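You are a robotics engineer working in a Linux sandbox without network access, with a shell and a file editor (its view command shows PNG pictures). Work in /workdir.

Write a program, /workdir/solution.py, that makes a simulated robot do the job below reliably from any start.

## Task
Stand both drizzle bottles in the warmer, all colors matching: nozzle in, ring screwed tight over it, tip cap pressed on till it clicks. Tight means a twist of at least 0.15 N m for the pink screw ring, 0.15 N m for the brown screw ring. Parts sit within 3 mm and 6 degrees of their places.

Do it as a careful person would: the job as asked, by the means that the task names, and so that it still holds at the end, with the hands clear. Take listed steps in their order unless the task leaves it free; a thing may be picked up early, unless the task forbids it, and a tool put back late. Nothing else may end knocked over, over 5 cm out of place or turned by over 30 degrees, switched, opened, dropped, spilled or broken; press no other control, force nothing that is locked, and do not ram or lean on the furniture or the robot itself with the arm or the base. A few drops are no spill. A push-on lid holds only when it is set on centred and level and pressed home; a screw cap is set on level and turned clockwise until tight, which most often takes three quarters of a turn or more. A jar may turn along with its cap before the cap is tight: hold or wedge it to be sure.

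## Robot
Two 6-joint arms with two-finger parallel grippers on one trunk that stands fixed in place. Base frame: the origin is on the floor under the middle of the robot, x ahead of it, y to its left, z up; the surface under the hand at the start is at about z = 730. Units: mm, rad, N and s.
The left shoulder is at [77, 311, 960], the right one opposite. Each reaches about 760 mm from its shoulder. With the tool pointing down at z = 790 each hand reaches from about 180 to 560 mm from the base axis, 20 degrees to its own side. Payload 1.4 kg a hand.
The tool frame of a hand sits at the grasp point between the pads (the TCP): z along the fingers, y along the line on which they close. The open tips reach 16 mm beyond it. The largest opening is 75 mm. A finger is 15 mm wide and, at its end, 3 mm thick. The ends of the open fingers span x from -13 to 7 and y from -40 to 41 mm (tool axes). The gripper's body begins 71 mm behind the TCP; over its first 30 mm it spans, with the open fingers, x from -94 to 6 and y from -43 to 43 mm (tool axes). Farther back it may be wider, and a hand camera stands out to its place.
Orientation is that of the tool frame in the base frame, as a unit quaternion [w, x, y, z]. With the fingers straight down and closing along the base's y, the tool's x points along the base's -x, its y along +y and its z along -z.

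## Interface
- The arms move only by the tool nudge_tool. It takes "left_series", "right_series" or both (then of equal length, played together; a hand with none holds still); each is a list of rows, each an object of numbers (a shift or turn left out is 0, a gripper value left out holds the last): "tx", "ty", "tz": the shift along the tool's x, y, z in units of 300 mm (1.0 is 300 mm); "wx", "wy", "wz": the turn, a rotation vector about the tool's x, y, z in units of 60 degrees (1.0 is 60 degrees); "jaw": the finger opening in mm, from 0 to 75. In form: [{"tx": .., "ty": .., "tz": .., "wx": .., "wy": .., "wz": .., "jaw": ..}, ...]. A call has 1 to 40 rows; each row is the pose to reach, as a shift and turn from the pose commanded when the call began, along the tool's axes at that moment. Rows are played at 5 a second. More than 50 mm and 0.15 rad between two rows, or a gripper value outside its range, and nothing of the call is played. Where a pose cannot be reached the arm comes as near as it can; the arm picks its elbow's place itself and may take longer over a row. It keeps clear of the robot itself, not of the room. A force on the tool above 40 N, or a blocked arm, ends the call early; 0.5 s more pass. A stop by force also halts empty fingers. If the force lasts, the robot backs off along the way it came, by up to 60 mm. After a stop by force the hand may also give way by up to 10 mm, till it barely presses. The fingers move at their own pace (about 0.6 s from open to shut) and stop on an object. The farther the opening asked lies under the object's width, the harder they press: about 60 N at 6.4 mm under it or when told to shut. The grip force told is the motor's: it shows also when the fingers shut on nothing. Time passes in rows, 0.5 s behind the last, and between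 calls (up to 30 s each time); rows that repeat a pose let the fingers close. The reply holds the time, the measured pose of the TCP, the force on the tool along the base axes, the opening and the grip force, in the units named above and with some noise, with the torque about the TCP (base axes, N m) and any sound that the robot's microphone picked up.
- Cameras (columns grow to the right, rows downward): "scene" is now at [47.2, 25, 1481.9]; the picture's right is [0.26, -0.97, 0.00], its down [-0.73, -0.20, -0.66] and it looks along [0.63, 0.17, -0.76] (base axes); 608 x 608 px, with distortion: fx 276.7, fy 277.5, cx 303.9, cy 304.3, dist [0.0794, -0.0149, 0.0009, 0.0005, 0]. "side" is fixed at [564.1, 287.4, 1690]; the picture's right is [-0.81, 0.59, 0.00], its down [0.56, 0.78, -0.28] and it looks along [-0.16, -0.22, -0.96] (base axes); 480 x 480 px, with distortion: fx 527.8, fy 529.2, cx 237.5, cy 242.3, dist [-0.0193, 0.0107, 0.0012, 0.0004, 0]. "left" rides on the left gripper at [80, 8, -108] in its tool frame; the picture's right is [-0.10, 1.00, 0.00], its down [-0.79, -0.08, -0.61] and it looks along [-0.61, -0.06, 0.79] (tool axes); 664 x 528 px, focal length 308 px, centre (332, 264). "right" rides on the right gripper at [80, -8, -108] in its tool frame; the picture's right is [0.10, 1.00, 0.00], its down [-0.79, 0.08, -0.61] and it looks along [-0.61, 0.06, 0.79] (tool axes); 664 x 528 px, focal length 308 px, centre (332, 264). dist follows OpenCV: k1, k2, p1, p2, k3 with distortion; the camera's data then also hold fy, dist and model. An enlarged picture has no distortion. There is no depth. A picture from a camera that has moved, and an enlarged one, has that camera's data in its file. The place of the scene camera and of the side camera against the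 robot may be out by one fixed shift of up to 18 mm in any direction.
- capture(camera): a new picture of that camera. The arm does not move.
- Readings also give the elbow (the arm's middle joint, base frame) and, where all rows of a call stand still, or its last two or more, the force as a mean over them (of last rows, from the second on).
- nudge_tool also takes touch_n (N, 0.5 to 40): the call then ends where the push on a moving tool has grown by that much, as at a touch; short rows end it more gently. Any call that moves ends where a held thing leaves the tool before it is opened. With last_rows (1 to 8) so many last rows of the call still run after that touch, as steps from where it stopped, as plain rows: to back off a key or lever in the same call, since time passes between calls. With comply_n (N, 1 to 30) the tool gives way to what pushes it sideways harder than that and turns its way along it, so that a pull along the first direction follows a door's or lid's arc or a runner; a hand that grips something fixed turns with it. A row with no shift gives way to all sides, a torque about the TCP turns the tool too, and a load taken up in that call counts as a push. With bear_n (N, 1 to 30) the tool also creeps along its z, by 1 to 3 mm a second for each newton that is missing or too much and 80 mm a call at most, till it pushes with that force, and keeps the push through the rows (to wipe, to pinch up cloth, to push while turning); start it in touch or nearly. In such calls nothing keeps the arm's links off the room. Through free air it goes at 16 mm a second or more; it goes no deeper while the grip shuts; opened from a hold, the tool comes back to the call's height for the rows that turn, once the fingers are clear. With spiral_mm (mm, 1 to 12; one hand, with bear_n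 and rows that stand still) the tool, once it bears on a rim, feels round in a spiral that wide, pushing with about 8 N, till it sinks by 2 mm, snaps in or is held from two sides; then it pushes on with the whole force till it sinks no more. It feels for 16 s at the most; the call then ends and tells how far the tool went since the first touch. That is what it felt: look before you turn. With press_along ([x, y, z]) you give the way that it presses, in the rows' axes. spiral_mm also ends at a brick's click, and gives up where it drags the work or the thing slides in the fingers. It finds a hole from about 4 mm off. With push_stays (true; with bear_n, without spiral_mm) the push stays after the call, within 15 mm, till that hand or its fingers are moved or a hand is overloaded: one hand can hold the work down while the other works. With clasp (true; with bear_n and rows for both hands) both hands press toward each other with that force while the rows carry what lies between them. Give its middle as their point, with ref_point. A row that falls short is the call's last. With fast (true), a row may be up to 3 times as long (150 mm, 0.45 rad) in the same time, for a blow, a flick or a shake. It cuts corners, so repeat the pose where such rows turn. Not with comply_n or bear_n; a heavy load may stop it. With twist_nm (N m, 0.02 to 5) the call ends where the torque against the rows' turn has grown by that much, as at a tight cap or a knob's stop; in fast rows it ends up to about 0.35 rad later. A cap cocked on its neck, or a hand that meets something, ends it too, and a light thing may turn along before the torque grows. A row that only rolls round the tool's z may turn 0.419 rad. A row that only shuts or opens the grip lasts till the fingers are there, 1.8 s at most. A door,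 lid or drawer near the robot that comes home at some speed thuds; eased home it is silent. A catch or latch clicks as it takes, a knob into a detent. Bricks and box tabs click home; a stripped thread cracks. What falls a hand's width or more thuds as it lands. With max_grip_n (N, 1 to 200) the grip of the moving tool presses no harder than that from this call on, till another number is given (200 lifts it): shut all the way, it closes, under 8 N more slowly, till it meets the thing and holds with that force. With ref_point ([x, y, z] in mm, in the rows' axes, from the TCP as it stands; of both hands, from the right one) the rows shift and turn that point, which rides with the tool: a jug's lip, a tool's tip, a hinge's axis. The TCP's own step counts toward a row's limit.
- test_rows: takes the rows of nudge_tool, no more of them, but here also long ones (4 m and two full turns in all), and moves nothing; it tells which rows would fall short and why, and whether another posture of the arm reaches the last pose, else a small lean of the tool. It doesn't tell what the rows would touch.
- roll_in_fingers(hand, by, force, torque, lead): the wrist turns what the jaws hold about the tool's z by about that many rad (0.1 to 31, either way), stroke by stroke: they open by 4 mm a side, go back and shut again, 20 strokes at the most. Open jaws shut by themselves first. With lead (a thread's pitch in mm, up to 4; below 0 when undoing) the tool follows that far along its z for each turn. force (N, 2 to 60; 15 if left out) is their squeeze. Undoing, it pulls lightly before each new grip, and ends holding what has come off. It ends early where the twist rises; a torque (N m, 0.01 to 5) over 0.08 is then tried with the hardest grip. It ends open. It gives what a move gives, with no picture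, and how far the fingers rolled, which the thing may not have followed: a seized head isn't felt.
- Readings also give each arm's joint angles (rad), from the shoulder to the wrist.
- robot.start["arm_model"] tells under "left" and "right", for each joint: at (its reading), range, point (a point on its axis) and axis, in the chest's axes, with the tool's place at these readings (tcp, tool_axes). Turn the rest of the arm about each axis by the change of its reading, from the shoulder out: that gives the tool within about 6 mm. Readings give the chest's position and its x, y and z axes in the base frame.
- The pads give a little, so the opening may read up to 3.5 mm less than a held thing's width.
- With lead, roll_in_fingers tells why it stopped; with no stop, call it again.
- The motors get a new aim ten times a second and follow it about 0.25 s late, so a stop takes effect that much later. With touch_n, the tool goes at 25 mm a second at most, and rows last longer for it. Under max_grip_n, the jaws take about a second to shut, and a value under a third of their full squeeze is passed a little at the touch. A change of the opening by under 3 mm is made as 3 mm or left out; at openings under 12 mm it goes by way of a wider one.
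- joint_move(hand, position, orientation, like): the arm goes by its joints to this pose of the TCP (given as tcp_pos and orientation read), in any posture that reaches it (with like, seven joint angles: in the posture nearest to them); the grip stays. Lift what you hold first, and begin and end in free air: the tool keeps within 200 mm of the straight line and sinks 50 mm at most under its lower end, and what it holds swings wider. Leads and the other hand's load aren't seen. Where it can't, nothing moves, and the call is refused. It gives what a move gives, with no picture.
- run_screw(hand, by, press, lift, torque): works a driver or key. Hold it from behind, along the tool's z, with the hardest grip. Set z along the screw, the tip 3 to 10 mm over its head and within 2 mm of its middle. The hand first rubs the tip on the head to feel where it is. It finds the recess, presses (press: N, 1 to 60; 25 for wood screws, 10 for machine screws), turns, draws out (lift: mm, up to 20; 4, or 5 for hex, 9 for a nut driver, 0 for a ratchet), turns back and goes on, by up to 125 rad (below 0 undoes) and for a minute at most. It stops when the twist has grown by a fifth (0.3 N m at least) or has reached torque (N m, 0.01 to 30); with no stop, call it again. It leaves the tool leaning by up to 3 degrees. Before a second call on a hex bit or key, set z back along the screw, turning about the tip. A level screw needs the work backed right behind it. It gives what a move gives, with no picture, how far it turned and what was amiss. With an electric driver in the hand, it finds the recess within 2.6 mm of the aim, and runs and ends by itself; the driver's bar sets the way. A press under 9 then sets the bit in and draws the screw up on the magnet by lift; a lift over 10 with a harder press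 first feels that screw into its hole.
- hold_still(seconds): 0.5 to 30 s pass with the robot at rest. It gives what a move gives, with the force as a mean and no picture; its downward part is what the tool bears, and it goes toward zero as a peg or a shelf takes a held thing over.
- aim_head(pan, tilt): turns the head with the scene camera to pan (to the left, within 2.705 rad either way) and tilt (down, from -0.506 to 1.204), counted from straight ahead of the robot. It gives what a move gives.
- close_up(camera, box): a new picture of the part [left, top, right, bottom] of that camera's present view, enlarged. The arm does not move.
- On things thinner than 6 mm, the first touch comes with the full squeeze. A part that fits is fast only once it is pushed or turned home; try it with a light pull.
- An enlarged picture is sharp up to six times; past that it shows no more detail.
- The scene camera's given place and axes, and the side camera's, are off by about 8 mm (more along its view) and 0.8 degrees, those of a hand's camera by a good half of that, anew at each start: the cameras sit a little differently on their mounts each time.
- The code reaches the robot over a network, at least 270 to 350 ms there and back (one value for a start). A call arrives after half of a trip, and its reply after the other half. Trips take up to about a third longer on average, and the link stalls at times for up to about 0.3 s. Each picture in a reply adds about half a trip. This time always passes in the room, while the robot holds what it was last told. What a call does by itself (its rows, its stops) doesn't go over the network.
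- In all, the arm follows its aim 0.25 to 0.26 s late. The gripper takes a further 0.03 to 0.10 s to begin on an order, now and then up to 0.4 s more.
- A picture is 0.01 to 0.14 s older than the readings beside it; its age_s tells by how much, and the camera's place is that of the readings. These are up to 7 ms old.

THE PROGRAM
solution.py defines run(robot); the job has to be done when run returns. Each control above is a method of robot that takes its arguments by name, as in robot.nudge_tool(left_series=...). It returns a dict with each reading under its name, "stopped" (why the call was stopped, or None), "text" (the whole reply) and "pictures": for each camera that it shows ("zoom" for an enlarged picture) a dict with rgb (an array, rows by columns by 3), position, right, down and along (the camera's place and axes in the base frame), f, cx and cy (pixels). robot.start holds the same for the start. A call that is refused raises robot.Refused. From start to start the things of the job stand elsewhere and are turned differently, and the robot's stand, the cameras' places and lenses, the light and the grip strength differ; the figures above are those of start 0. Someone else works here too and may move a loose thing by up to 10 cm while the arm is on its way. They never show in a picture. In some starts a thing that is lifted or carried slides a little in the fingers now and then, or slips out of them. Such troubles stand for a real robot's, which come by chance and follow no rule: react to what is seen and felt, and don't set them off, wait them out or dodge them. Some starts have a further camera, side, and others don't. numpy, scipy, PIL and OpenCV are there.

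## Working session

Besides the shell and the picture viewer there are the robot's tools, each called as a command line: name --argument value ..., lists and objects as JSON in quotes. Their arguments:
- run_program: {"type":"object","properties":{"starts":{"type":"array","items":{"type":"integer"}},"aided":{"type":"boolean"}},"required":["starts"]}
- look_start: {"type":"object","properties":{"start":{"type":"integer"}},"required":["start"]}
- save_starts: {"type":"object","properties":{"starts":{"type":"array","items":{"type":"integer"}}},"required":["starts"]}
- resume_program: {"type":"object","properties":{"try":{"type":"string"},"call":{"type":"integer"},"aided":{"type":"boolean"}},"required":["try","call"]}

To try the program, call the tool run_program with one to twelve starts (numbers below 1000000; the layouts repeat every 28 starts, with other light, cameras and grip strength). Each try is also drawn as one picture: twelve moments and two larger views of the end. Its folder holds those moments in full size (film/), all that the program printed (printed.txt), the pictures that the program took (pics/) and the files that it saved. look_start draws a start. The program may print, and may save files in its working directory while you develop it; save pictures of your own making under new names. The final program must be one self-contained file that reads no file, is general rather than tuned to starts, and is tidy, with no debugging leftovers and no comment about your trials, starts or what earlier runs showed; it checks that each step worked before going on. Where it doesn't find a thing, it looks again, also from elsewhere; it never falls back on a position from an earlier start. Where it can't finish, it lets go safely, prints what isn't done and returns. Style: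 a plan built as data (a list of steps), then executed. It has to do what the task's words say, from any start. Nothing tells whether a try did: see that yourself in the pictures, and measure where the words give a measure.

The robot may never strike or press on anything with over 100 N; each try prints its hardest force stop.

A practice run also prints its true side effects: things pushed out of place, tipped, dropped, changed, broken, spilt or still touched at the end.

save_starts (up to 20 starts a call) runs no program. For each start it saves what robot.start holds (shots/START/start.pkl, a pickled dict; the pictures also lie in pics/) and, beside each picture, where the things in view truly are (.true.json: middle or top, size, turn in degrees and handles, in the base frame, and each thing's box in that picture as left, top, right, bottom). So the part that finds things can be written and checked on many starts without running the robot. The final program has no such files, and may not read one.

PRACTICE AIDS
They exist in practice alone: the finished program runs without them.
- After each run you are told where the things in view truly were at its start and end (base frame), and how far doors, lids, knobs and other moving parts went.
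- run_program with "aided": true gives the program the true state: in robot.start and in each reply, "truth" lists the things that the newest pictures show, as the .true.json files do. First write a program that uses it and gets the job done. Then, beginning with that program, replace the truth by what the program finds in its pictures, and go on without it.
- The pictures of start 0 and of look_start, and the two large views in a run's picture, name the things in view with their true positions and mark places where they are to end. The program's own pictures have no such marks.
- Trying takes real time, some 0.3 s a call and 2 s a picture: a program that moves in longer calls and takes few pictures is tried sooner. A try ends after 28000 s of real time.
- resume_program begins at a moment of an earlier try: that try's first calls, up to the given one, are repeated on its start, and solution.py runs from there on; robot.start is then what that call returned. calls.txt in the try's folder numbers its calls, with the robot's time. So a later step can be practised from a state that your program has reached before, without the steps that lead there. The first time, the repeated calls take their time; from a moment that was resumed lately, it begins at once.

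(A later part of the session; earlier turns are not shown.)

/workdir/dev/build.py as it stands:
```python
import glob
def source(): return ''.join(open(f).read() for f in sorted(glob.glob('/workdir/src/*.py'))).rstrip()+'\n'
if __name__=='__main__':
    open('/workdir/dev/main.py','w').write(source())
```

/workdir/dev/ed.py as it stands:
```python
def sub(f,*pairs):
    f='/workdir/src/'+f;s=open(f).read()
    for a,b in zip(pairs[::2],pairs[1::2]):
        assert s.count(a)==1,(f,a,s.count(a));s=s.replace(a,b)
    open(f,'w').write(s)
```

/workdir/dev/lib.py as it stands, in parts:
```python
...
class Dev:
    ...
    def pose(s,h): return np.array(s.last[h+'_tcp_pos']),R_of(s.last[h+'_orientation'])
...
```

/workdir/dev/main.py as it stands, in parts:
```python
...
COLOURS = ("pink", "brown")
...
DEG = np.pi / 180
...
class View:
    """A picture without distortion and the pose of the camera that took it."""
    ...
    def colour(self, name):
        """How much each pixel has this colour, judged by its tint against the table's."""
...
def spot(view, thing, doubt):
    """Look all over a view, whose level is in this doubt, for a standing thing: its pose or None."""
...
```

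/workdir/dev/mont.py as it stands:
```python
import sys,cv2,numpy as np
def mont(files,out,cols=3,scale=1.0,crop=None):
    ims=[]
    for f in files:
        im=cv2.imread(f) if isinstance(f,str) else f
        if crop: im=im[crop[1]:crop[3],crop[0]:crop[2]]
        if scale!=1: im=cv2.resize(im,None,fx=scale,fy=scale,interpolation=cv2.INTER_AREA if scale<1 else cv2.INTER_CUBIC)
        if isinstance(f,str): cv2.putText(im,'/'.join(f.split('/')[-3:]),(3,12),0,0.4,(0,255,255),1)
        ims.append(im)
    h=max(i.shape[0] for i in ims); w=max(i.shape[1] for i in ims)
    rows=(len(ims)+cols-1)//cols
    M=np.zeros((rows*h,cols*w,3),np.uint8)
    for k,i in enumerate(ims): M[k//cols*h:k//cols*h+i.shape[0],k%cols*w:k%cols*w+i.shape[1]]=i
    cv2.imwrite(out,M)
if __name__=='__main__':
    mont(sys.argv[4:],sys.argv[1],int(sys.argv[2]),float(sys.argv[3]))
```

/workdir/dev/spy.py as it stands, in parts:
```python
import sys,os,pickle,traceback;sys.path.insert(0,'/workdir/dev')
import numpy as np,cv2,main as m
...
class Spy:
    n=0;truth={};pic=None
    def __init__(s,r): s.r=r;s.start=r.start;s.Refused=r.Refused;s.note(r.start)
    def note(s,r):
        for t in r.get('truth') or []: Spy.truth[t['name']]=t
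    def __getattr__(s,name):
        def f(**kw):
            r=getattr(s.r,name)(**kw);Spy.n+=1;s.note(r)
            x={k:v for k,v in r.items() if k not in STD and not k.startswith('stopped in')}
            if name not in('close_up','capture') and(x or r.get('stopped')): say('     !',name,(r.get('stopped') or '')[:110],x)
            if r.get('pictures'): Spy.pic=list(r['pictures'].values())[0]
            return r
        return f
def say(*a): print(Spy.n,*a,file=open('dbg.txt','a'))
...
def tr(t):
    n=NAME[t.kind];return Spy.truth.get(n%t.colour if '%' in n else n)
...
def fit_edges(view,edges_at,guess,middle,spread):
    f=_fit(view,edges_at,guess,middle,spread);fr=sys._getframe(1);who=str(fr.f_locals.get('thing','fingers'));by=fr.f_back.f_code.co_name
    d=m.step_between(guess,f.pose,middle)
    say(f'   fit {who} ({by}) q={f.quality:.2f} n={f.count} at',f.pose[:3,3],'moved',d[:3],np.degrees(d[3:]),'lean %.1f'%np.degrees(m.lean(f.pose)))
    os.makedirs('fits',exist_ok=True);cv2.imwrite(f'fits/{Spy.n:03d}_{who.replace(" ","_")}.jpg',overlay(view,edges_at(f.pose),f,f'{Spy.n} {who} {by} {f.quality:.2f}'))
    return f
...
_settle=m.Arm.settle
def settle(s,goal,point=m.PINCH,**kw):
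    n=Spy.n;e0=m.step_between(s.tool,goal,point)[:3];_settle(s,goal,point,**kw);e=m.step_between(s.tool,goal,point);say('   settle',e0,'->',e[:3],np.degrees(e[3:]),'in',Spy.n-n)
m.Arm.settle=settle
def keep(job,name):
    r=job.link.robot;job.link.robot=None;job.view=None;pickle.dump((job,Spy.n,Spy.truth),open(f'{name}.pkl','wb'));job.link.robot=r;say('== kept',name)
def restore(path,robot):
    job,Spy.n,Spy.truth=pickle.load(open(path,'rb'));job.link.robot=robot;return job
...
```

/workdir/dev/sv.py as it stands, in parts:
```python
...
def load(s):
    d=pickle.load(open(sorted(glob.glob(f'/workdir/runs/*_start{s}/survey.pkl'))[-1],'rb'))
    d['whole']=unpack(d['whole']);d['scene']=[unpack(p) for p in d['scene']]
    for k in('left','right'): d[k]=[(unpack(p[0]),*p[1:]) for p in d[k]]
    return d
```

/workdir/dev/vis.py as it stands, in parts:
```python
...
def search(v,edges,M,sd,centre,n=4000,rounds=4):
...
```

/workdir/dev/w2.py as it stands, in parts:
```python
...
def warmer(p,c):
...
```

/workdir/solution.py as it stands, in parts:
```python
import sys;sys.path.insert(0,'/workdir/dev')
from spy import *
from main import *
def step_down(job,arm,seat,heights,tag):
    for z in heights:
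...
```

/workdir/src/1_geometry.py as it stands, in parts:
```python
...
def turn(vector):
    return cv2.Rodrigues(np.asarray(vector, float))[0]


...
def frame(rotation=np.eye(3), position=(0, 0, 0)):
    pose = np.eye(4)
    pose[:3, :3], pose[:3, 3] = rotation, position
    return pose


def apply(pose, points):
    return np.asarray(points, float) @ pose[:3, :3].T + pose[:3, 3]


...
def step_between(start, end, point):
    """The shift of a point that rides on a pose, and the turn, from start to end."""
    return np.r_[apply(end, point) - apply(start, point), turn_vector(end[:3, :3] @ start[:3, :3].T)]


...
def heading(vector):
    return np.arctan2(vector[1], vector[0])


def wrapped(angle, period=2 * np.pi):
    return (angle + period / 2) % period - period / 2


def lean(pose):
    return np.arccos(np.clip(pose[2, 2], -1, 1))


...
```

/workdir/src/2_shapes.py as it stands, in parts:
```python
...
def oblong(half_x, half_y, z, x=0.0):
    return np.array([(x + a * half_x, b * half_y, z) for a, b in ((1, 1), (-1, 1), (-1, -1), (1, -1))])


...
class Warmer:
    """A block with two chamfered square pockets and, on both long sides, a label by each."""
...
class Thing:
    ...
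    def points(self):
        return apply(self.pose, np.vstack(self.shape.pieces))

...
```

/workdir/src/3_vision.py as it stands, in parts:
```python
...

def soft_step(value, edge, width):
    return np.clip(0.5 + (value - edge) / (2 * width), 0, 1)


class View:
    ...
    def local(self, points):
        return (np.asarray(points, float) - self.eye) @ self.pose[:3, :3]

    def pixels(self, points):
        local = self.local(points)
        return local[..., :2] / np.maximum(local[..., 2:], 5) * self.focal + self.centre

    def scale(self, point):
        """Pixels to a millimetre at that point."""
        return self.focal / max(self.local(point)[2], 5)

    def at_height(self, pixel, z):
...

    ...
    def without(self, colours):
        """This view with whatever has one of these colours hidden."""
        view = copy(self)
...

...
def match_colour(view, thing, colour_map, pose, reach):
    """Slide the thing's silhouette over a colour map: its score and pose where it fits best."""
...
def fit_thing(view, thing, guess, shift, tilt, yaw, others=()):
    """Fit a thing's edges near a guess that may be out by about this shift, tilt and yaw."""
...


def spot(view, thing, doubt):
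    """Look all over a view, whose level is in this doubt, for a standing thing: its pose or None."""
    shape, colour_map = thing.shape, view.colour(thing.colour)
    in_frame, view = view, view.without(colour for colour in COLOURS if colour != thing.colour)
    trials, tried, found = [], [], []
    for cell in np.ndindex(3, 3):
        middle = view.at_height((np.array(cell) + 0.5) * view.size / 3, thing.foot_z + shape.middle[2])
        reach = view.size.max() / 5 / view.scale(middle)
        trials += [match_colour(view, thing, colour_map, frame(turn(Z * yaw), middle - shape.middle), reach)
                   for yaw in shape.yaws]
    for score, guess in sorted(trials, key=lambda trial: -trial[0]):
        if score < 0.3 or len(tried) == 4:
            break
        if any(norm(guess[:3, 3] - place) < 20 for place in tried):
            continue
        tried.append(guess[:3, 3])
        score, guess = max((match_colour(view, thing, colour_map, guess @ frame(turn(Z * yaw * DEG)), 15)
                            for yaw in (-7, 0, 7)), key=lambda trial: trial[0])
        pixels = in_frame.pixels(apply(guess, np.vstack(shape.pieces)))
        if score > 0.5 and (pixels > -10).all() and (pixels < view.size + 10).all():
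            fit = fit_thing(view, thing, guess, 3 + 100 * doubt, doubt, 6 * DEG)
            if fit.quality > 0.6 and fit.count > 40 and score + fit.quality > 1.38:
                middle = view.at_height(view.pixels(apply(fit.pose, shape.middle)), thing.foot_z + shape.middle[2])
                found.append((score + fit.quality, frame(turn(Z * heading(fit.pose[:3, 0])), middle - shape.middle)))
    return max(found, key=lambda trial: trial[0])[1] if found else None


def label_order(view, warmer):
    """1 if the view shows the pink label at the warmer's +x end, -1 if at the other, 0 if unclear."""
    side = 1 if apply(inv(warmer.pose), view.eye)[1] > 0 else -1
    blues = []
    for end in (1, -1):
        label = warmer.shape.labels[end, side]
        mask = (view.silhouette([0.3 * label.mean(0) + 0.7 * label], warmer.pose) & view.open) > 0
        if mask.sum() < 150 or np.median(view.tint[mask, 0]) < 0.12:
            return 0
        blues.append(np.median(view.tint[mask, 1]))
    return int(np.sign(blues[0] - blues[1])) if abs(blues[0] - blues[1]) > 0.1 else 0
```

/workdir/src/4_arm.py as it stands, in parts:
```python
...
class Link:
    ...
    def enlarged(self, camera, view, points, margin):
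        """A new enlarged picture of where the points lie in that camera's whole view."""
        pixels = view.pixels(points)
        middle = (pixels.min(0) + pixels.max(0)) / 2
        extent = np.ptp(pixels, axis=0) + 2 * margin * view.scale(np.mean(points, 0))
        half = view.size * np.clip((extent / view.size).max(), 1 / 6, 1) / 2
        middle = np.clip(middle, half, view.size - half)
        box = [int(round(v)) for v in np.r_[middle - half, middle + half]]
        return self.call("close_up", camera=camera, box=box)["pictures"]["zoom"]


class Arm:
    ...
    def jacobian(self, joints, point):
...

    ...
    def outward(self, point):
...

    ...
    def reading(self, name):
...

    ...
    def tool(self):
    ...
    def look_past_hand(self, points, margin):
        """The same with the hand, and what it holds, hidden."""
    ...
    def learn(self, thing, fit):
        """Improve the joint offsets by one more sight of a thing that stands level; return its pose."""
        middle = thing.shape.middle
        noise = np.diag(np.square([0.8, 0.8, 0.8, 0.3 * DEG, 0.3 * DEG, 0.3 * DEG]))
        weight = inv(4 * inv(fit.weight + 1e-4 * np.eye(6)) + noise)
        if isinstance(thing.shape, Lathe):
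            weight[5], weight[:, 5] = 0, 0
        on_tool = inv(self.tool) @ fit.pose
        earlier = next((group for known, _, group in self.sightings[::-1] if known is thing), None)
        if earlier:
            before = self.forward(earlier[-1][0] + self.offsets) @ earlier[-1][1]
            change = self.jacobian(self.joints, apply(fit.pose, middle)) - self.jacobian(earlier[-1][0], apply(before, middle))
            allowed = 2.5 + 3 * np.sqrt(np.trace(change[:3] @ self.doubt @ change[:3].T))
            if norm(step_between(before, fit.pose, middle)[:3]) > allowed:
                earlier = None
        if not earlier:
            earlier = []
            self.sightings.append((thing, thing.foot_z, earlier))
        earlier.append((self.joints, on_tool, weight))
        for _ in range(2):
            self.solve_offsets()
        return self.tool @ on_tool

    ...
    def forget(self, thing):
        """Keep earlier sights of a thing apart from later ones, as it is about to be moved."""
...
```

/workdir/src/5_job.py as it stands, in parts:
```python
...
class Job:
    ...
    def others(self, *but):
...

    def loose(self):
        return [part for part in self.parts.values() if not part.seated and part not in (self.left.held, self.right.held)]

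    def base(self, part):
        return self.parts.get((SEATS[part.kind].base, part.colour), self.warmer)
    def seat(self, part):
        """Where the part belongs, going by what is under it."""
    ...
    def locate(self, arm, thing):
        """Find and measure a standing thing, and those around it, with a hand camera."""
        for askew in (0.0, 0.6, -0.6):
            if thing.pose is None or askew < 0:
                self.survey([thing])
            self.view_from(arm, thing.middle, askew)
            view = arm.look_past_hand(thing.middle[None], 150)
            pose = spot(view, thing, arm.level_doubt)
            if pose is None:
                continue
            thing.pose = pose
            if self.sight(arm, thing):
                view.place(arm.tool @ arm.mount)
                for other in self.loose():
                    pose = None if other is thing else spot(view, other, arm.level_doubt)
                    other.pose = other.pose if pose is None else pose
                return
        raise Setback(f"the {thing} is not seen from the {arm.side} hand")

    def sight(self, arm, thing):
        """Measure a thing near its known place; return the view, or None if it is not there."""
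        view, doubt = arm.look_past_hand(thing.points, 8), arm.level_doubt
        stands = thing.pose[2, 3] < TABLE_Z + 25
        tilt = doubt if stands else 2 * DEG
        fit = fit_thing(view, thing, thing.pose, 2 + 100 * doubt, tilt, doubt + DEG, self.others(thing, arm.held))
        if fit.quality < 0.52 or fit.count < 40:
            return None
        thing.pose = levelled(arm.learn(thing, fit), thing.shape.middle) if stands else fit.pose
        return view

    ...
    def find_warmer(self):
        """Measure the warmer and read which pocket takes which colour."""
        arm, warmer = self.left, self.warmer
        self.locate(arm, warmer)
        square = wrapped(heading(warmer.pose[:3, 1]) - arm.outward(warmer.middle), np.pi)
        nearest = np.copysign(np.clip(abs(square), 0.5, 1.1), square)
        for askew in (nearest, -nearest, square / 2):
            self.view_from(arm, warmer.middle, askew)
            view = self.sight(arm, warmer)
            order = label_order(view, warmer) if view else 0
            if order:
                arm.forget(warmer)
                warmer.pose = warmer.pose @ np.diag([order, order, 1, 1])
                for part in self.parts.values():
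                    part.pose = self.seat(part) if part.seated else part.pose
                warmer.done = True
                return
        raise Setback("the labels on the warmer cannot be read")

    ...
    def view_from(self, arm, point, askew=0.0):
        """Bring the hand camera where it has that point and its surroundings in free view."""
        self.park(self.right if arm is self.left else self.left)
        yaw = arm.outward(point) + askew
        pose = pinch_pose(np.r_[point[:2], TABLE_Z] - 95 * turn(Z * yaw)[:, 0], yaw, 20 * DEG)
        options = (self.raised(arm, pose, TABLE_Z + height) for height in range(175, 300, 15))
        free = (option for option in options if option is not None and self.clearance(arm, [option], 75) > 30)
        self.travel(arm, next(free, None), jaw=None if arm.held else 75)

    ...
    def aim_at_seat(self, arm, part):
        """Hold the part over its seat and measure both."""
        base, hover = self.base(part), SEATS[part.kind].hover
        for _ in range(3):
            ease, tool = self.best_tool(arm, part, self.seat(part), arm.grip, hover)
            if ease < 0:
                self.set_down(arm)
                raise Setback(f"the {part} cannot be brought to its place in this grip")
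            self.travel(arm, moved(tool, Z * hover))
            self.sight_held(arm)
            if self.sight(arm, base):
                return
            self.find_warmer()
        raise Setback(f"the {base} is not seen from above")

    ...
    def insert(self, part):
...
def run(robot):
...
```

```bash
cd /workdir && python3 - <<'EOF'
import sys;sys.path.insert(0,'/workdir/dev')
from ed import sub
sub('4_arm.py','''            change = self.jacobian(self.joints, apply(fit.pose, middle)) - self.jacobian(earlier[-1][0], apply(before, middle))
            allowed = 2.5 + 3 * np.sqrt(np.trace(change[:3] @ self.doubt @ change[:3].T))
            if norm(step_between(before, fit.pose, middle)[:3]) > allowed:
                earlier = None
''','''            point, yaw = apply(before, middle), heading((inv(fit.pose) @ before)[:3, 0])
            change = (self.jacobian(self.joints, point) - self.jacobian(earlier[-1][0], point))[:3]
            if norm(apply(fit.pose, middle) - point) > 2.5 + 3 * np.sqrt(np.trace(change @ self.doubt @ change.T)):
                earlier = None
            alike = frame(turn(Z * (yaw - wrapped(yaw, np.pi / 2))))
''','''        on_tool = inv(self.tool) @ fit.pose
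''','''        on_tool, alike = inv(self.tool) @ fit.pose, np.eye(4)
''','''        earlier.append((self.joints, on_tool, weight))''','''        earlier.append((self.joints, on_tool @ alike, weight))''')
sub('5_job.py','''                arm.forget(warmer)
''','')
s=open('dev/spy.py').read()
s=s.replace("who=str(fr.f_locals.get('thing','fingers'));by=fr.f_back.f_code.co_name","who=str(fr.f_locals.get('thing','fingers'));by=fr.f_back.f_code.co_name+'<'+fr.f_back.f_back.f_code.co_name")
s=s.replace("    d=m.step_between(guess,f.pose,middle)\n","    if by.startswith('spot'): return f\n    d=m.step_between(guess,f.pose,middle)\n")
s=s.replace("f'{Spy.n} {who} {by} {f.quality:.2f}'))","f'{f.quality:.2f}'.rjust(45)),[cv2.IMWRITE_JPEG_QUALITY,80])")
s=s.replace("fr.f_back.f_back.f_code.co_name","fr.f_back.f_back.f_code.co_name")
s=s.replace("r=getattr(s.r,name)(**kw);Spy.n+=1;s.note(r)","r=getattr(s.r,name)(**kw);Spy.n+=1;s.note(r);Spy.clock=r.get('clock',Spy.clock)").replace("n=0;truth={};pic=None","n=0;truth={};pic=None;clock=0;step=0;skip=0")
s+='''
def brief(t):
    x=tr(t);return x and f"true {t}: {x['centre']} yaw {x['yaw']} tilt {x['tilt']} z {x['foot_top_z']}"
_carry=m.carry_out
def carry_out(job,words,action,*parts):
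    Spy.step+=1
    if Spy.step<=Spy.skip: return True
    keep(job,f'step{Spy.step}');say('== STEP',Spy.step,words,'t=%.0f'%Spy.clock)
    ok=_carry(job,words,action,*parts);say('== END',ok,*[brief(p) for p in parts],'offsets',job.left.offsets*1e3,job.right.offsets*1e3);return ok
m.carry_out=carry_out
def _print(*a): say('>>>',*a);print(*a)
m.print=_print
def wrap(cls,name,show):
    f=getattr(cls,name)
    def g(s,*a,**k):
        r=f(s,*a,**k);say('  ',name,*show(s,r,*a));return r
    setattr(cls,name,g)
wrap(m.Job,'lower',lambda s,r,arm,seat,a,b:['%.1f of %.0f..%.0f'%(r,a,b),'off',(arm.held.pose-seat)[:2,3],'F',arm.reading('mean force')])
wrap(m.Job,'grasp',lambda s,r,arm,p,pose:[arm.side,p,arm.jaw,arm.reading('grasp_force'),'tilt %.0f'%(180-np.degrees(m.lean(arm.tool))),'askew %.0f'%np.degrees(m.wrapped(m.heading(-arm.tool[:3,0])-arm.outward(arm.tool[:3,3]))),brief(p)])
wrap(m.Job,'bears_twist',lambda s,r,arm,ring,drag:[r,'twist %.2f drag %.2f'%(arm.twist,drag)])
wrap(m.Job,'best_grip',lambda s,r,arm,p,*a:[arm.side,p,'%.1f'%r[0],'tilt %.0f'%(180-np.degrees(m.lean(r[1])))])
wrap(m.Job,'release',lambda s,r,arm:[arm.side,'tips',m.apply(arm.tool,m.PINCH)])
wrap(m.Job,'survey',lambda s,r,w:[f'{t}{t.pose[:2,3]}' for t in w])
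def main(robot,resume=None,step=0):
    try:
        robot=Spy(robot)
        if resume:
            job=restore(f'/workdir/runs/{resume}/step{step}.pkl',robot);m.Job.__new__=lambda c,r=None:job if r else object.__new__(c);m.Job.__init__=lambda s,r:None;Spy.skip=step-1
        m.run(robot)
    except Exception: say(traceback.format_exc());print('CRASH')
'''
open('dev/spy.py','w').write(s)
open('dev/spied.py','w').write("import sys;sys.path.insert(0,'/workdir/dev')\nimport spy\ndef run(robot): spy.main(robot)\n")
open('dev/sum.py','w').write('''import sys,glob,re
for d in sorted(glob.glob(f'/workdir/runs/{sys.argv[1]}*')):
    print('#####',d.split('/')[-1]);qs=[]
    for l in open(d+'/dbg.txt'):
        q=re.search(r'q=([0-9.]+)',l)
        if '>>>' in l or '  ! ' in l or 'Error' in l or l.startswith('  File') or 'bears' in l or (q and float(q[1])<.6 and 'sight_held' not in l) or (q and float(q[1])<.5): print(l.rstrip()[:190])
        elif '== STEP' in l and len(sys.argv)>2: print(l.rstrip())
''')
EOF
python3 dev/build.py; cp dev/spied.py solution.py; python3 -c "
import sys;sys.path.insert(0,'dev');import spy"
```

```text
(no output)
```

run_program --starts '[1,2,3,4]' --aided true

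```text
start 1: the program ran to its end; ended at 82 s after 46 calls; force stops 0; side effects: brown bottle is still touched; picture: runs/015_start1/film.png
truly, at the start (base frame, mm): bottle warmer middle [478.0, 179.0, 752.0], turned 50.0 degrees; pink drizzle bottle middle [529.0, 347.0, 788.0], turned -96.0 degrees; pink nozzle middle [495.0, -15.0, 755.0], turned 107.0 degrees; brown drizzle bottle middle [543.0, 426.0, 788.0], turned -96.0 degrees; brown nozzle middle [456.0, -90.0, 755.0], turned 107.0 degrees; pink screw ring middle [473.0, -148.0, 742.0], turned 107.0 degrees; pink tip cap middle [515.0, -72.0, 745.0], turned 107.0 degrees; brown screw ring middle [438.0, -33.0, 742.0], turned 107.0 degrees; brown tip cap middle [531.0, -130.0, 745.0], turned 107.0 degrees; nozzle tray middle [484.0, -81.0, 735.0], turned -73.0 degrees; bottle tray middle [533.0, 387.0, 735.0], turned -96.0 degrees
truly, at the end (base frame, mm): bottle warmer middle [478.0, 179.0, 752.0], turned 50.0 degrees; pink drizzle bottle middle [529.0, 347.0, 788.0], turned -96.0 degrees; pink nozzle middle [495.0, -15.0, 755.0], turned 107.0 degrees; brown drizzle bottle middle [505.0, 213.0, 846.0], turned -131.0 degrees; brown nozzle middle [456.0, -90.0, 755.0], turned 107.0 degrees; pink screw ring middle [473.0, -148.0, 742.0], turned 107.0 degrees; pink tip cap middle [515.0, -72.0, 745.0], turned 107.0 degrees; brown screw ring middle [438.0, -33.0, 742.0], turned 107.0 degrees; brown tip cap middle [531.0, -130.0, 745.0], turned 107.0 degrees; bottle tray middle [533.0, 387.0, 735.0], turned -96.0 degrees; nozzle tray middle [484.0, -81.0, 735.0], turned -73.0 degrees
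CRASH

start 2: the program ran to its end; ended at 97 s after 48 calls; force stops 0; side effects: brown bottle is still touched; picture: runs/015_start2/film.png
truly, at the start (base frame, mm): bottle warmer middle [530.0, 132.0, 752.0], turned -20.0 degrees; pink drizzle bottle middle [467.0, 334.0, 788.0], turned -120.0 degrees; pink nozzle middle [526.0, 8.0, 755.0], turned 90.0 degrees; brown drizzle bottle middle [512.0, 400.0, 788.0], turned -120.0 degrees; brown nozzle middle [466.0, -51.0, 755.0], turned 90.0 degrees; pink screw ring middle [466.0, -111.0, 742.0], turned 90.0 degrees; pink tip cap middle [528.0, -52.0, 745.0], turned 90.0 degrees; brown screw ring middle [466.0, 9.0, 742.0], turned 90.0 degrees; brown tip cap middle [526.0, -112.0, 745.0], turned 90.0 degrees; nozzle tray middle [496.0, -51.0, 735.0], turned -90.0 degrees; bottle tray middle [487.0, 368.0, 735.0], turned -120.0 degrees
truly, at the end (base frame, mm): bottle warmer middle [530.0, 132.0, 752.0], turned -20.0 degrees; pink drizzle bottle middle [467.0, 334.0, 788.0], turned -120.0 degrees; pink nozzle middle [526.0, 8.0, 755.0], turned 90.0 degrees; brown drizzle bottle middle [570.0, 117.0, 843.0], turned 160.0 degrees; brown nozzle middle [466.0, -51.0, 755.0], turned 90.0 degrees; pink screw ring middle [466.0, -111.0, 742.0], turned 90.0 degrees; pink tip cap middle [528.0, -52.0, 745.0], turned 90.0 degrees; brown screw ring middle [466.0, 9.0, 742.0], turned 90.0 degrees; brown tip cap middle [526.0, -112.0, 745.0], turned 90.0 degrees; nozzle tray middle [496.0, -51.0, 735.0], turned -90.0 degrees; bottle tray middle [487.0, 368.0, 735.0], turned -120.0 degrees
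CRASH

start 3: the program ran to its end; ended at 65 s after 37 calls; force stops 0; side effects: pink bottle is still touched; picture: runs/015_start3/film.png
truly, at the start (base frame, mm): bottle warmer middle [507.0, 165.0, 752.0], turned 179.0 degrees; pink drizzle bottle middle [532.0, 377.0, 788.0], turned -91.0 degrees; pink nozzle middle [528.0, -49.0, 755.0], turned 87.0 degrees; brown drizzle bottle middle [539.0, 457.0, 788.0], turned -91.0 degrees; brown nozzle middle [465.0, -106.0, 755.0], turned 87.0 degrees; pink screw ring middle [462.0, -166.0, 742.0], turned 87.0 degrees; pink tip cap middle [527.0, -109.0, 745.0], turned 87.0 degrees; brown screw ring middle [468.0, -46.0, 742.0], turned 87.0 degrees; brown tip cap middle [522.0, -168.0, 745.0], turned 87.0 degrees; nozzle tray middle [495.0, -107.0, 735.0], turned -93.0 degrees; bottle tray middle [533.0, 417.0, 735.0], turned -91.0 degrees
truly, at the end (base frame, mm): bottle warmer middle [507.0, 165.0, 752.0], turned 179.0 degrees; pink drizzle bottle middle [554.0, 164.0, 849.0], turned -90.0 degrees; pink nozzle middle [528.0, -49.0, 755.0], turned 87.0 degrees; brown drizzle bottle middle [539.0, 457.0, 788.0], turned -91.0 degrees; brown nozzle middle [465.0, -106.0, 755.0], turned 87.0 degrees; pink screw ring middle [462.0, -166.0, 742.0], turned 87.0 degrees; pink tip cap middle [527.0, -109.0, 745.0], turned 87.0 degrees; brown screw ring middle [468.0, -46.0, 742.0], turned 87.0 degrees; brown tip cap middle [522.0, -168.0, 745.0], turned 87.0 degrees; bottle tray middle [533.0, 417.0, 735.0], turned -91.0 degrees; nozzle tray middle [495.0, -107.0, 735.0], turned -93.0 degrees
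CRASH

start 4: the program ran to its end; ended at 78 s after 40 calls; force stops 0; side effects: pink bottle is still touched; picture: runs/015_start4/film.png
truly, at the start (base frame, mm): bottle warmer middle [513.0, 113.0, 752.0], turned -179.0 degrees; pink drizzle bottle middle [490.0, 373.0, 788.0], turned -103.0 degrees; pink nozzle middle [525.0, -48.0, 755.0], turned 91.0 degrees; brown drizzle bottle middle [513.0, 450.0, 788.0], turned -103.0 degrees; brown nozzle middle [467.0, -109.0, 755.0], turned 91.0 degrees; pink screw ring middle [468.0, -169.0, 742.0], turned 91.0 degrees; pink tip cap middle [529.0, -107.0, 745.0], turned 91.0 degrees; brown screw ring middle [465.0, -49.0, 742.0], turned 91.0 degrees; brown tip cap middle [528.0, -167.0, 745.0], turned 91.0 degrees; nozzle tray middle [497.0, -108.0, 735.0], turned -89.0 degrees; bottle tray middle [499.0, 412.0, 735.0], turned -103.0 degrees
truly, at the end (base frame, mm): bottle warmer middle [513.0, 113.0, 752.0], turned -179.0 degrees; pink drizzle bottle middle [557.0, 115.0, 845.0], turned -89.0 degrees; pink nozzle middle [525.0, -48.0, 755.0], turned 91.0 degrees; brown drizzle bottle middle [513.0, 450.0, 788.0], turned -103.0 degrees; brown nozzle middle [467.0, -109.0, 755.0], turned 91.0 degrees; pink screw ring middle [468.0, -169.0, 742.0], turned 91.0 degrees; pink tip cap middle [529.0, -107.0, 745.0], turned 91.0 degrees; brown screw ring middle [465.0, -49.0, 742.0], turned 91.0 degrees; brown tip cap middle [528.0, -167.0, 745.0], turned 91.0 degrees; nozzle tray middle [497.0, -108.0, 735.0], turned -89.0 degrees; bottle tray middle [499.0, 412.0, 735.0], turned -103.0 degrees
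CRASH
```

```bash
cd /workdir; python3 dev/sum.py 015 s
```

```text
##### 015_start1
0 == STEP 1 get the arms ready t=0
10 == STEP 2 find the warmer and all parts t=14
15 == STEP 3 read the labels on the warmer t=16
28 == STEP 4 stand the brown bottle in its pocket t=48
  File "/workdir/dev/spy.py", line 83, in main
  File "/workdir/dev/main.py", line 1435, in run
  File "/workdir/dev/spy.py", line 63, in carry_out
  File "/workdir/dev/main.py", line 1415, in carry_out
  File "/workdir/dev/main.py", line 1346, in insert
  File "/workdir/dev/main.py", line 1243, in put_on
TypeError: settle() takes from 2 to 3 positional arguments but 4 were given
##### 015_start2
0 == STEP 1 get the arms ready t=0
10 == STEP 2 find the warmer and all parts t=15
15 == STEP 3 read the labels on the warmer t=17
28 == STEP 4 stand the brown bottle in its pocket t=57
  File "/workdir/dev/spy.py", line 83, in main
  File "/workdir/dev/main.py", line 1435, in run
  File "/workdir/dev/spy.py", line 63, in carry_out
  File "/workdir/dev/main.py", line 1415, in carry_out
  File "/workdir/dev/main.py", line 1346, in insert
  File "/workdir/dev/main.py", line 1243, in put_on
TypeError: settle() takes from 2 to 3 positional arguments but 4 were given
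##### 015_start3
0 == STEP 1 get the arms ready t=0
10 == STEP 2 find the warmer and all parts t=14
15 == STEP 3 read the labels on the warmer t=16
20 == STEP 4 stand the pink bottle in its pocket t=32
  File "/workdir/dev/spy.py", line 83, in main
  File "/workdir/dev/main.py", line 1435, in run
  File "/workdir/dev/spy.py", line 63, in carry_out
  File "/workdir/dev/main.py", line 1415, in carry_out
  File "/workdir/dev/main.py", line 1346, in insert
  File "/workdir/dev/main.py", line 1243, in put_on
TypeError: settle() takes from 2 to 3 positional arguments but 4 were given
##### 015_start4
0 == STEP 1 get the arms ready t=0
10 == STEP 2 find the warmer and all parts t=15
15 == STEP 3 read the labels on the warmer t=17
22 == STEP 4 stand the pink bottle in its pocket t=43
  File "/workdir/dev/spy.py", line 83, in main
  File "/workdir/dev/main.py", line 1435, in run
  File "/workdir/dev/spy.py", line 63, in carry_out
  File "/workdir/dev/main.py", line 1415, in carry_out
  File "/workdir/dev/main.py", line 1346, in insert
  File "/workdir/dev/main.py", line 1243, in put_on
TypeError: settle() takes from 2 to 3 positional arguments but 4 were given
```

```bash
cd /workdir && sed -i 's/def settle(s,goal,point=m.PINCH,\*\*kw):/def settle(s,goal,point=m.PINCH,*a,**kw):/; s/_settle(s,goal,point,\*\*kw)/_settle(s,goal,point,*a,**kw)/' dev/spy.py; python3 -m pyflakes dev/main.py 2>&1 | head -3; for s in 1 2; do sed -n '/STEP 3/,/Traceback/p' runs/015_start$s/dbg.txt | cut -c1-170; done; python3 dev/mont.py /tmp/a.jpg 4 0.7 runs/015_start1/pics/0{1[5-9],2[0-8]}*.png; ls runs/015_start1/pics | grep png | tr '\n' ' '
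```

```text
python3.13: No module named pyflakes
15 == STEP 3 read the labels on the warmer t=16
23    survey cream warmer[490.  171.2]
26    fit cream warmer (sight<locate) q=0.84 n=336 at [477.5 175.8 730.4] moved [-0.1  0.2  0.4] [-0.   0.   0.1] lean 0.1
28    fit cream warmer (sight<find_warmer) q=0.97 n=337 at [478.1 176.2 730.1] moved [0.2 0.1 0. ] [ 0.1 -0.   0.1] lean 0.1
28 == END True offsets [-0.   0.9  0.5 -1.9 -0.8 -1.3] [0. 0. 0. 0. 0. 0.]
28 == kept step4
28 == STEP 4 stand the brown bottle in its pocket t=48
28    best_grip left brown bottle 5.2 tilt 20
31    fit brown bottle (sight<locate) q=0.94 n=271 at [543.2 427.8 732.8] moved [ 0.3  0.1 -0.2] [ 0.8  0.6 -0. ] lean 1.0
31    best_grip left brown bottle 5.3 tilt 20
33    fit brown bottle (sight<follow_part) q=0.92 n=265 at [545.2 427.5 733.2] moved [-0.5 -0.8  0.1] [0.3 0.  0.1] lean 0.3
35    fit brown bottle (sight<follow_part) q=0.94 n=270 at [544.8 426.9 733.2] moved [-0.2  0.1  0.1] [ 0.2  0.  -0.2] lean 0.2
37    fit brown bottle (sight<follow_part) q=0.94 n=282 at [545.  426.4 733.5] moved [ 0.1 -0.3  0.2] [ 0.1  0.  -0.1] lean 0.1
39    settle [-0.3 -0.5 -7. ] -> [0.7 0.6 0.4] [ 0.1 -0.   0. ] in 2
40    grasp left brown bottle 47.9 36.5 tilt 20 askew -22 true brown bottle: [543.0, 426.0, 788.0] yaw -96.0 tilt 0 z [734.0, 842.0]
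42    fit brown bottle (sight_held<pick) q=0.95 n=285 at [548.4 427.  751.9] moved [ 0.4 -1.1 -0.4] [ 0.2  0.  -0.1] lean 0.4
44    fit brown bottle (sight_held<aim_at_seat) q=0.94 n=285 at [506.6 208.4 803.6] moved [ 0. -0. -0.] [ 0.   0.  -0.2] lean 0.1
45    fit cream warmer (sight<aim_at_seat) q=0.88 n=288 at [480.3 175.8 730.6] moved [2.3 0.4 0.6] [-0.4 -0.   1.1] lean 0.4
46 Traceback (most recent call last):
15 == STEP 3 read the labels on the warmer t=17
23    survey cream warmer[548.2 121.9]
26    fit cream warmer (sight<locate) q=0.90 n=342 at [528.5 124.5 733.5] moved [-1.4  2.6  3.5] [-1.2 -0.2 -0. ] lean 1.2
28    fit cream warmer (sight<find_warmer) q=0.98 n=332 at [526.2 133.6 729.4] moved [ 0.4  1.1 -0.6] [0.9 1.7 0.2] lean 1.9
28 == END True offsets [ 0.   3.4 -0.1 -7.6 27.2 43.5] [0. 0. 0. 0. 0. 0.]
28 == kept step4
28 == STEP 4 stand the brown bottle in its pocket t=57
28    best_grip left brown bottle 5.4 tilt 20
31    fit brown bottle (sight<locate) q=0.89 n=267 at [514.4 405.8 733.6] moved [-0.5 -0.1  0.6] [ 0.6  0.1 -0. ] lean 0.6
31    best_grip left brown bottle 5.4 tilt 20
33    fit brown bottle (sight<follow_part) q=0.91 n=258 at [512.5 403.9 733.2] moved [-1.4 -1.2 -0. ] [ 0.5  0.2 -0.1] lean 0.6
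35    fit brown bottle (sight<follow_part) q=0.95 n=233 at [512.  403.6 733.5] moved [0.2 0.5 0.2] [0.5 0.2 0. ] lean 0.5
37    fit brown bottle (sight<follow_part) q=0.95 n=229 at [511.6 405.6 733.5] moved [-0.7  2.3 -0.1] [0.4 0.1 0.1] lean 0.4
41    settle [ 0.   2.3 -5. ] -> [-0.7  0.7 -0.6] [ 0.  -0.   0.1] in 4
42    grasp left brown bottle 47.8 35.0 tilt 20 askew 47 true brown bottle: [512.0, 400.0, 788.0] yaw -120.0 tilt 0 z [734.0, 842.0]
44    fit brown bottle (sight_held<pick) q=0.86 n=283 at [512.9 406.5 750.7] moved [ 0.6 -0.   0.6] [ 0.5  0.3 -0.2] lean 0.7
46    fit brown bottle (sight_held<aim_at_seat) q=0.93 n=284 at [577.8 115.5 807.8] moved [-0.2  0.1  0.1] [0.  0.1 0.7] lean 0.6
47    fit cream warmer (sight<aim_at_seat) q=0.78 n=85 at [531.9 131.1 732.5] moved [-0.9 -0.7  1.7] [-0.8  0.4  0.9] lean 0.9
48 Traceback (most recent call last):
000_left.png 000_right.png 000_scene.png 000_side.png 001_zoom.png 006_zoom.png 007_zoom.png 012_zoom.png 014_scene.png 015_zoom.png 016_zoom.png 017_zoom.png 020_zoom.png 022_zoom.png 026_scene.png 027_zoom.png 030_zoom.png 031_zoom.png 033_zoom.png 036_zoom.png 037_zoom.png 040_zoom.png 042_zoom.png 045_zoom.png 051_zoom.png 054_zoom.png 055_zoom.png 
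```

```bash
cd /workdir && python3 dev/mont.py /tmp/a.jpg 4 0.7 runs/015_start{1,2}/pics/02{0,2}_zoom.png runs/015_start*/fits/*_cream_warmer.jpg 2>&1 | tail -1; python3 - <<'EOF'
import glob,subprocess
fs=[f'runs/015_start{s}/pics/02{k}_zoom.png' for s in(1,2) for k in (0,2)]+[sorted(glob.glob(f'runs/015_start{s}/fits/*warmer.jpg'))[-1] for s in (1,2,3,4)]
subprocess.run(['python3','dev/mont.py','/tmp/a.jpg','4','0.7']+fs)
EOF
```

```text
(no output)
```

View /tmp/a.jpg

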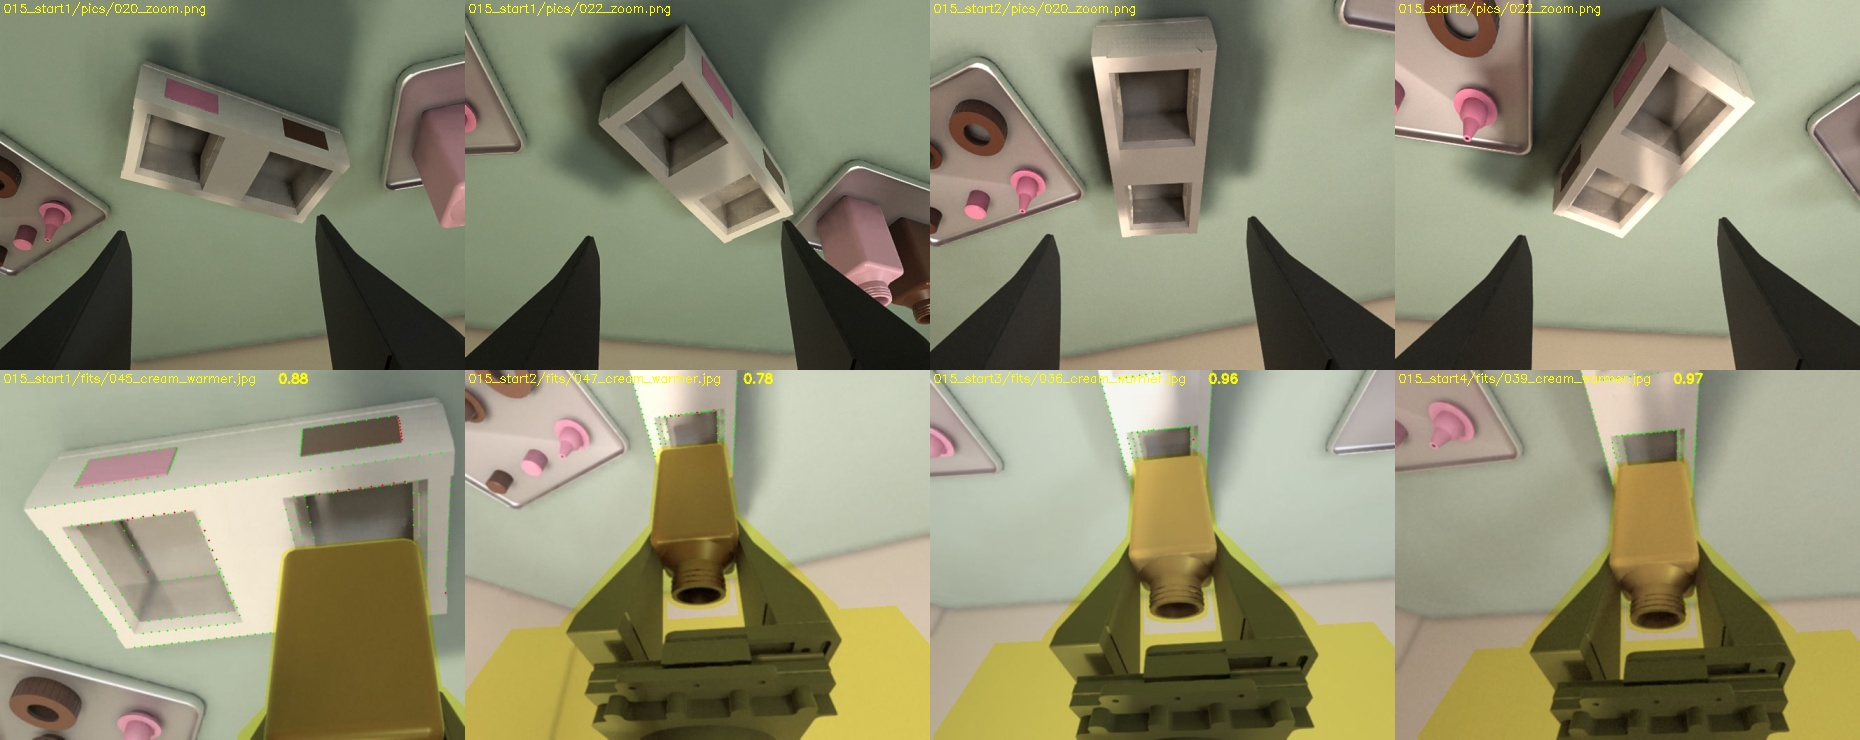

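```bash
cd /workdir && cat > dev/pv.py <<'EOF'
import json,cv2,pickle,sys;sys.path.insert(0,'/workdir/dev')
from main import *
def pic(f):
    j=json.load(open(f[:-4]+'.json'));j['rgb']=cv2.imread(f)[...,::-1];return j
def jobof(run,step): return pickle.load(open(f'/workdir/runs/{run}/step{step}.pkl','rb'))[0]
EOF
cat runs/015_start1/pics/020_zoom.json | head -c 400; echo; python3 - <<'EOF'
import sys;sys.path.insert(0,'/workdir/dev')
from pv import *
import main as m
np.set_printoptions(precision=2,suppress=True)
f0=m.fit_thing
def ft(view,thing,guess,*a):
    f=f0(view,thing,guess,*a);print('   fit',guess[:2,3],'%.0f'%np.degrees(heading(guess[:3,0])),'score %.2f'%sys._getframe(1).f_locals['score'],'q %.2f'%f.quality,f.count);return f
m.fit_thing=ft
ims=[]
for s in (1,2):
  for k in (0,2):
    job=jobof(f'015_start{s}',3);v=View(pic(f'runs/015_start{s}/pics/02{k}_zoom.png'),None,job.left.table_tint)
    print(s,k,job.left.table_tint,spot(v,job.warmer,3*DEG) is not None);ims.append(cv2.resize(np.uint8(v.colour('cream')*255),None,fx=.6,fy=.6))
cv2.imwrite('/tmp/a.jpg',np.hstack(ims))
EOF
```

```text
{"position": [286.6, 239.2, 992.7], "right": [0.3707, 0.9285, 0.0218], "down": [0.4955, -0.2175, 0.8409], "along": [0.7855, -0.301, -0.5407], "f": 530.5, "cx": 322.5, "cy": 396.8, "age_s": 0.097}
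   fit [466.39 178.15] 45 score 0.85 q 0.89 290
   fit [880.39  57.7 ] 83 score 0.68 q 0.19 299
1 0 [-0.11 -0.16] True
   fit [887.59 187.22] 83 score 0.77 q 0.23 299
   fit [874.24 221.89] 98 score 0.71 q 0.13 296
1 2 [-0.11 -0.16] False
   fit [957.46  53.58] 37 score 0.55 q 0.15 298
2 0 [-0.05 -0.12] False
   fit [938.87 150.53] 98 score 0.55 q 0.10 312
   fit [931.36  74.92] 142 score 0.57 q 0.13 298
   fit [919.17  55.99] 0 score 0.68 q 0.28 239
2 2 [-0.05 -0.12] False
```

View /tmp/a.jpg

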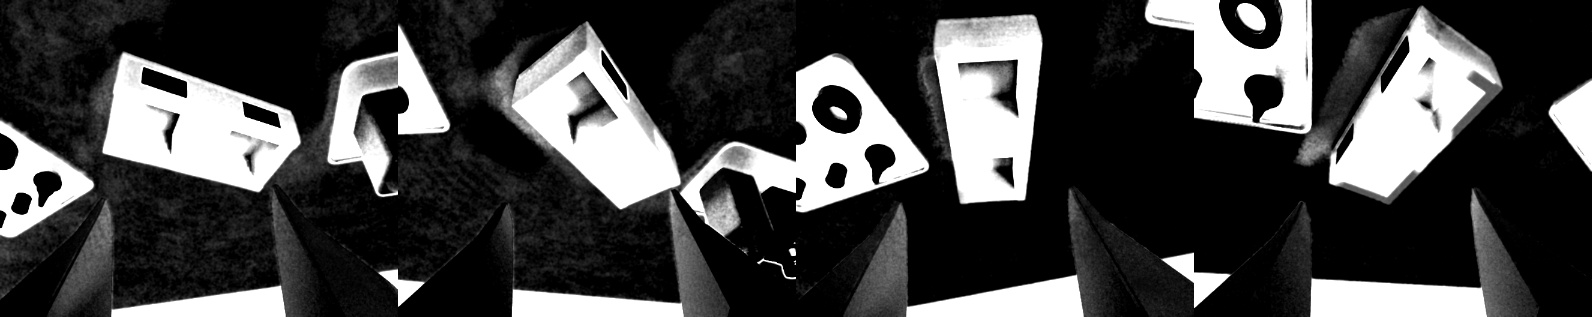

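```bash
cd /workdir && python3 - <<'EOF'
import sys;sys.path.insert(0,'/workdir/dev')
from ed import sub
s=open('src/3_vision.py').read();a=s.index('def spot(');b=s.index('def label_order(')
s=s[:a]+'''def likely_poses(view, thing):
    """Scores and upright poses, best first, at which the thing's silhouette matches its colour."""
    shape, colour_map, trials, best = thing.shape, view.colour(thing.colour), [], []
    for place in TABLE_GRID + Z * thing.foot_z:
        pixel, reach = view.pixels(place + shape.middle), 40 * view.scale(place)
        (left, top), (right, bottom) = np.clip([pixel - reach, pixel + reach], 0, view.size).astype(int)
        if view.shows(place[None], 15) and colour_map[top:bottom, left:right].sum() > 0.03 * reach ** 2:
            trials += [match_colour(view, thing, colour_map, frame(turn(Z * yaw), place), 38) for yaw in shape.yaws]
    for score, guess in sorted(trials, key=lambda trial: -trial[0]):
        if score > 0.35 and len(best) < 5 and all(norm((guess - pose)[:3, 3]) > 22 for _, pose in best):
            best.append(max((match_colour(view, thing, colour_map, guess @ frame(turn(Z * yaw * DEG)), 15)
                             for yaw in (-7, 0, 7)), key=lambda trial: trial[0]))
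    return best


def spot(view, thing, doubt):
    """Look all over a view, whose level is in this doubt, for a standing thing: its pose or None."""
    view, shape = view.without(colour for colour in COLOURS if colour != thing.colour), thing.shape
    best, needed = None, 1.38
    for score, guess in likely_poses(view, thing):
        if score > max(0.5, needed - 0.97) and view.shows(apply(guess, np.vstack(shape.pieces)), 8):
            fit = fit_thing(view, thing, guess, 3 + 100 * doubt, doubt, 6 * DEG)
            if fit.quality > max(0.6, needed - score) and fit.count > 40:
                middle = view.at_height(view.pixels(apply(fit.pose, shape.middle)), thing.foot_z + shape.middle[2])
                best, needed = frame(turn(Z * heading(fit.pose[:3, 0])), middle - shape.middle), score + fit.quality
    return best


'''+s[b:]
open('src/3_vision.py','w').write(s)
sub('3_vision.py','''

def soft_step(''','''TABLE_GRID = np.mgrid[230:750:60, -370:640:60, 0:1].reshape(3, -1).T


def soft_step(''','''    def scale(self, point):''','''    def shows(self, points, slack):
        """Whether all the points are in the picture, give or take so many millimetres."""
        beyond = abs(self.pixels(points) - self.size / 2) - self.size / 2
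        return self.local(points)[:, 2].min() > 40 and beyond.max() < slack * self.scale(points[0])

    def scale(self, point):''')
sub('4_arm.py','''        pixels = view.pixels(points)
''','''        pixels = np.clip(view.pixels(points), 0, view.size)
''')
sub('5_job.py','yaw, 20 * DEG)','yaw, 10 * DEG)','''    def sight(self, arm, thing):
        """Measure a thing near its known place; return the view, or None if it is not there."""
        view, doubt = arm.look_past_hand(thing.points, 8), arm.level_doubt
''','''    def sight(self, arm, thing, points=None):
        """Measure a thing near its known place; return the view, or None if it is not there."""
        view, doubt = arm.look_past_hand(thing.points if points is None else points, 8), arm.level_doubt
''','''            if self.sight(arm, base):
                return
''','''            pocket = apply(self.seat(part), oblong(42, 36, Warmer.height - Warmer.floor))
            if self.sight(arm, base, pocket if base is self.warmer else None):
                return
''')
EOF
python3 dev/build.py; python3 - <<'EOF'
import sys;sys.path.insert(0,'/workdir/dev')
from pv import *
import time
for s in (1,2):
  for k in (0,2):
    t=time.time();job=jobof(f'015_start{s}',3);v=View(pic(f'runs/015_start{s}/pics/02{k}_zoom.png'),None,job.left.table_tint)
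    print(s,k,spot(v,job.warmer,3*DEG) is not None,'%.1f'%(time.time()-t))
EOF
(OMP_NUM_THREADS=1 python3 dev/t6.py 1 2 3 4 5 6 & OMP_NUM_THREADS=1 python3 dev/t6.py 7 8 9 10 11 12; wait) 2>&1 | sed 's/| s[345][^|]*//g'
```

```text
1 0 True 1.5
1 2 True 1.6
2 0 True 1.0
2 2 True 0.9
7 12s s0: w15(-180) B16 N16 | s1: N16 n16 R16 r16 C16 c16 | s2: B16 b16 | l0: B19 b21 | l1: w17(179) N28 n30 r25 C35 c40 | r0: N42 n31 R27 r36 C39 c34
8 11s s0: w19(-180) N20 r19 | s1: N20 n20 R21 r19 C22 c23 | s2: B18 b20 | l0: B26 b21 | l1: w20(?) n64 R79 r51 | r0: N21 n14 R11 r17 C16 c12
9 10s s0: w11(?) | s1: N11 n12 R13 r11 C11 c12 | s2: B10 b10 | l0: B27 b25 | l1: w29(-180) r57 C77 | r0: N30 n22 R21 r25 C28 c26
10 9s s0: w26(?) | s1: N22 n20 R20 r22 C21 c20 | s2: B31 b32 | l0: B10 b13 | l1: w10(?) n17 r14 C19 c22 | r0: N6 n5 R4 r5 c5
11 11s s0: w24(180) B22 | s1: N25 n25 R25 r24 C25 c25 | s2: B22 b22 | l0: B19 b16 | l1: w18(178) B20 n30 r26 C31 c37 | r0: N29 n22 R20 r25 C26 c23
12 9s s0: w3(-180) | s1: N4 n5 R6 r4 C5 c5 | s2: B3 b4 | l0: B33 b37 | l1: w30(-179) r47 C64 c72 | r0: N37 n28 R25 r32 C32 c28
1 13s s0: w14(-180) B12 N17 r17 | s1: N17 n17 R19 r17 C18 c18 | s2: B12 b11 | l0: B5 b6 | l1: w3(178) N9 n12 r9 C11 c14 | r0: N26 n20 R17 r22 C24 c22
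2 11s s0: w21(-180) N22 r21 | s1: N22 n21 R22 r21 C22 c23 | s2: B20 b20 | l0: B8 b11 | l1: w13(?) n18 r15 C20 c23 | r0: N19 n13 R11 r16 C17 c15
3 10s s0: w19(?) | s1: N22 n24 R25 r23 C23 c23 | s2: B19 b18 | l0: B23 b29 | l1: w23(?) N29 n23 r22 C31 c34 | r0: N11 n10 R10 r13 C10 c7
4 10s s0: w12(?) | s1: N10 n11 R10 r11 C11 c10 | s2: B13 b15 | l0: B13 b14 | l1: w14(176) N24 r22 C29 | r0: N5 n7 R10 r5 C8 c11
5 10s s0: w18(179) N16 r16 | s1: N16 n16 R15 r16 C16 c15 | s2: B22 b25 | l0: B11 b7 | l1: w10(?) n25 r21 C27 c32 | r0: N8 n5 R9 r4 C10 c12
6 10s s0: w22(?) N23 r23 | s1: N23 n23 R24 r23 C23 c23 | s2: B22 b23 | l0: B12 b14 | l1: w12(178) N18 r16 C21 c26 | r0: N22 n16 R14 r19 C19 c16
```

```bash
cd /workdir && python3 - <<'EOF'
import sys;sys.path.insert(0,'/workdir/dev')
from ed import sub
sub('5_job.py','''                for other in self.loose():
                    pose = None if other is thing else spot(view, other, arm.level_doubt)
                    other.pose = other.pose if pose is None else pose
                return
''','''                self.note_neighbours(view, thing, arm.level_doubt)
                return
''','''    def sight(self, arm, thing, points=None):''','''    def note_neighbours(self, view, thing, doubt):
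        for other in self.others(thing, self.warmer, self.left.held, self.right.held):
            if not other.seated and norm(other.middle - thing.middle) < 220:
                pose = spot(view, other, doubt)
                if pose is not None and norm((pose - thing.pose)[:3, 3]) < 130:
                    other.pose = pose

    def sight(self, arm, thing, points=None):''','''    def loose(self):
        return [part for part in self.parts.values() if not part.seated and part not in (self.left.held, self.right.held)]

''','')
EOF
python3 dev/build.py
```

```text
(no output)
```

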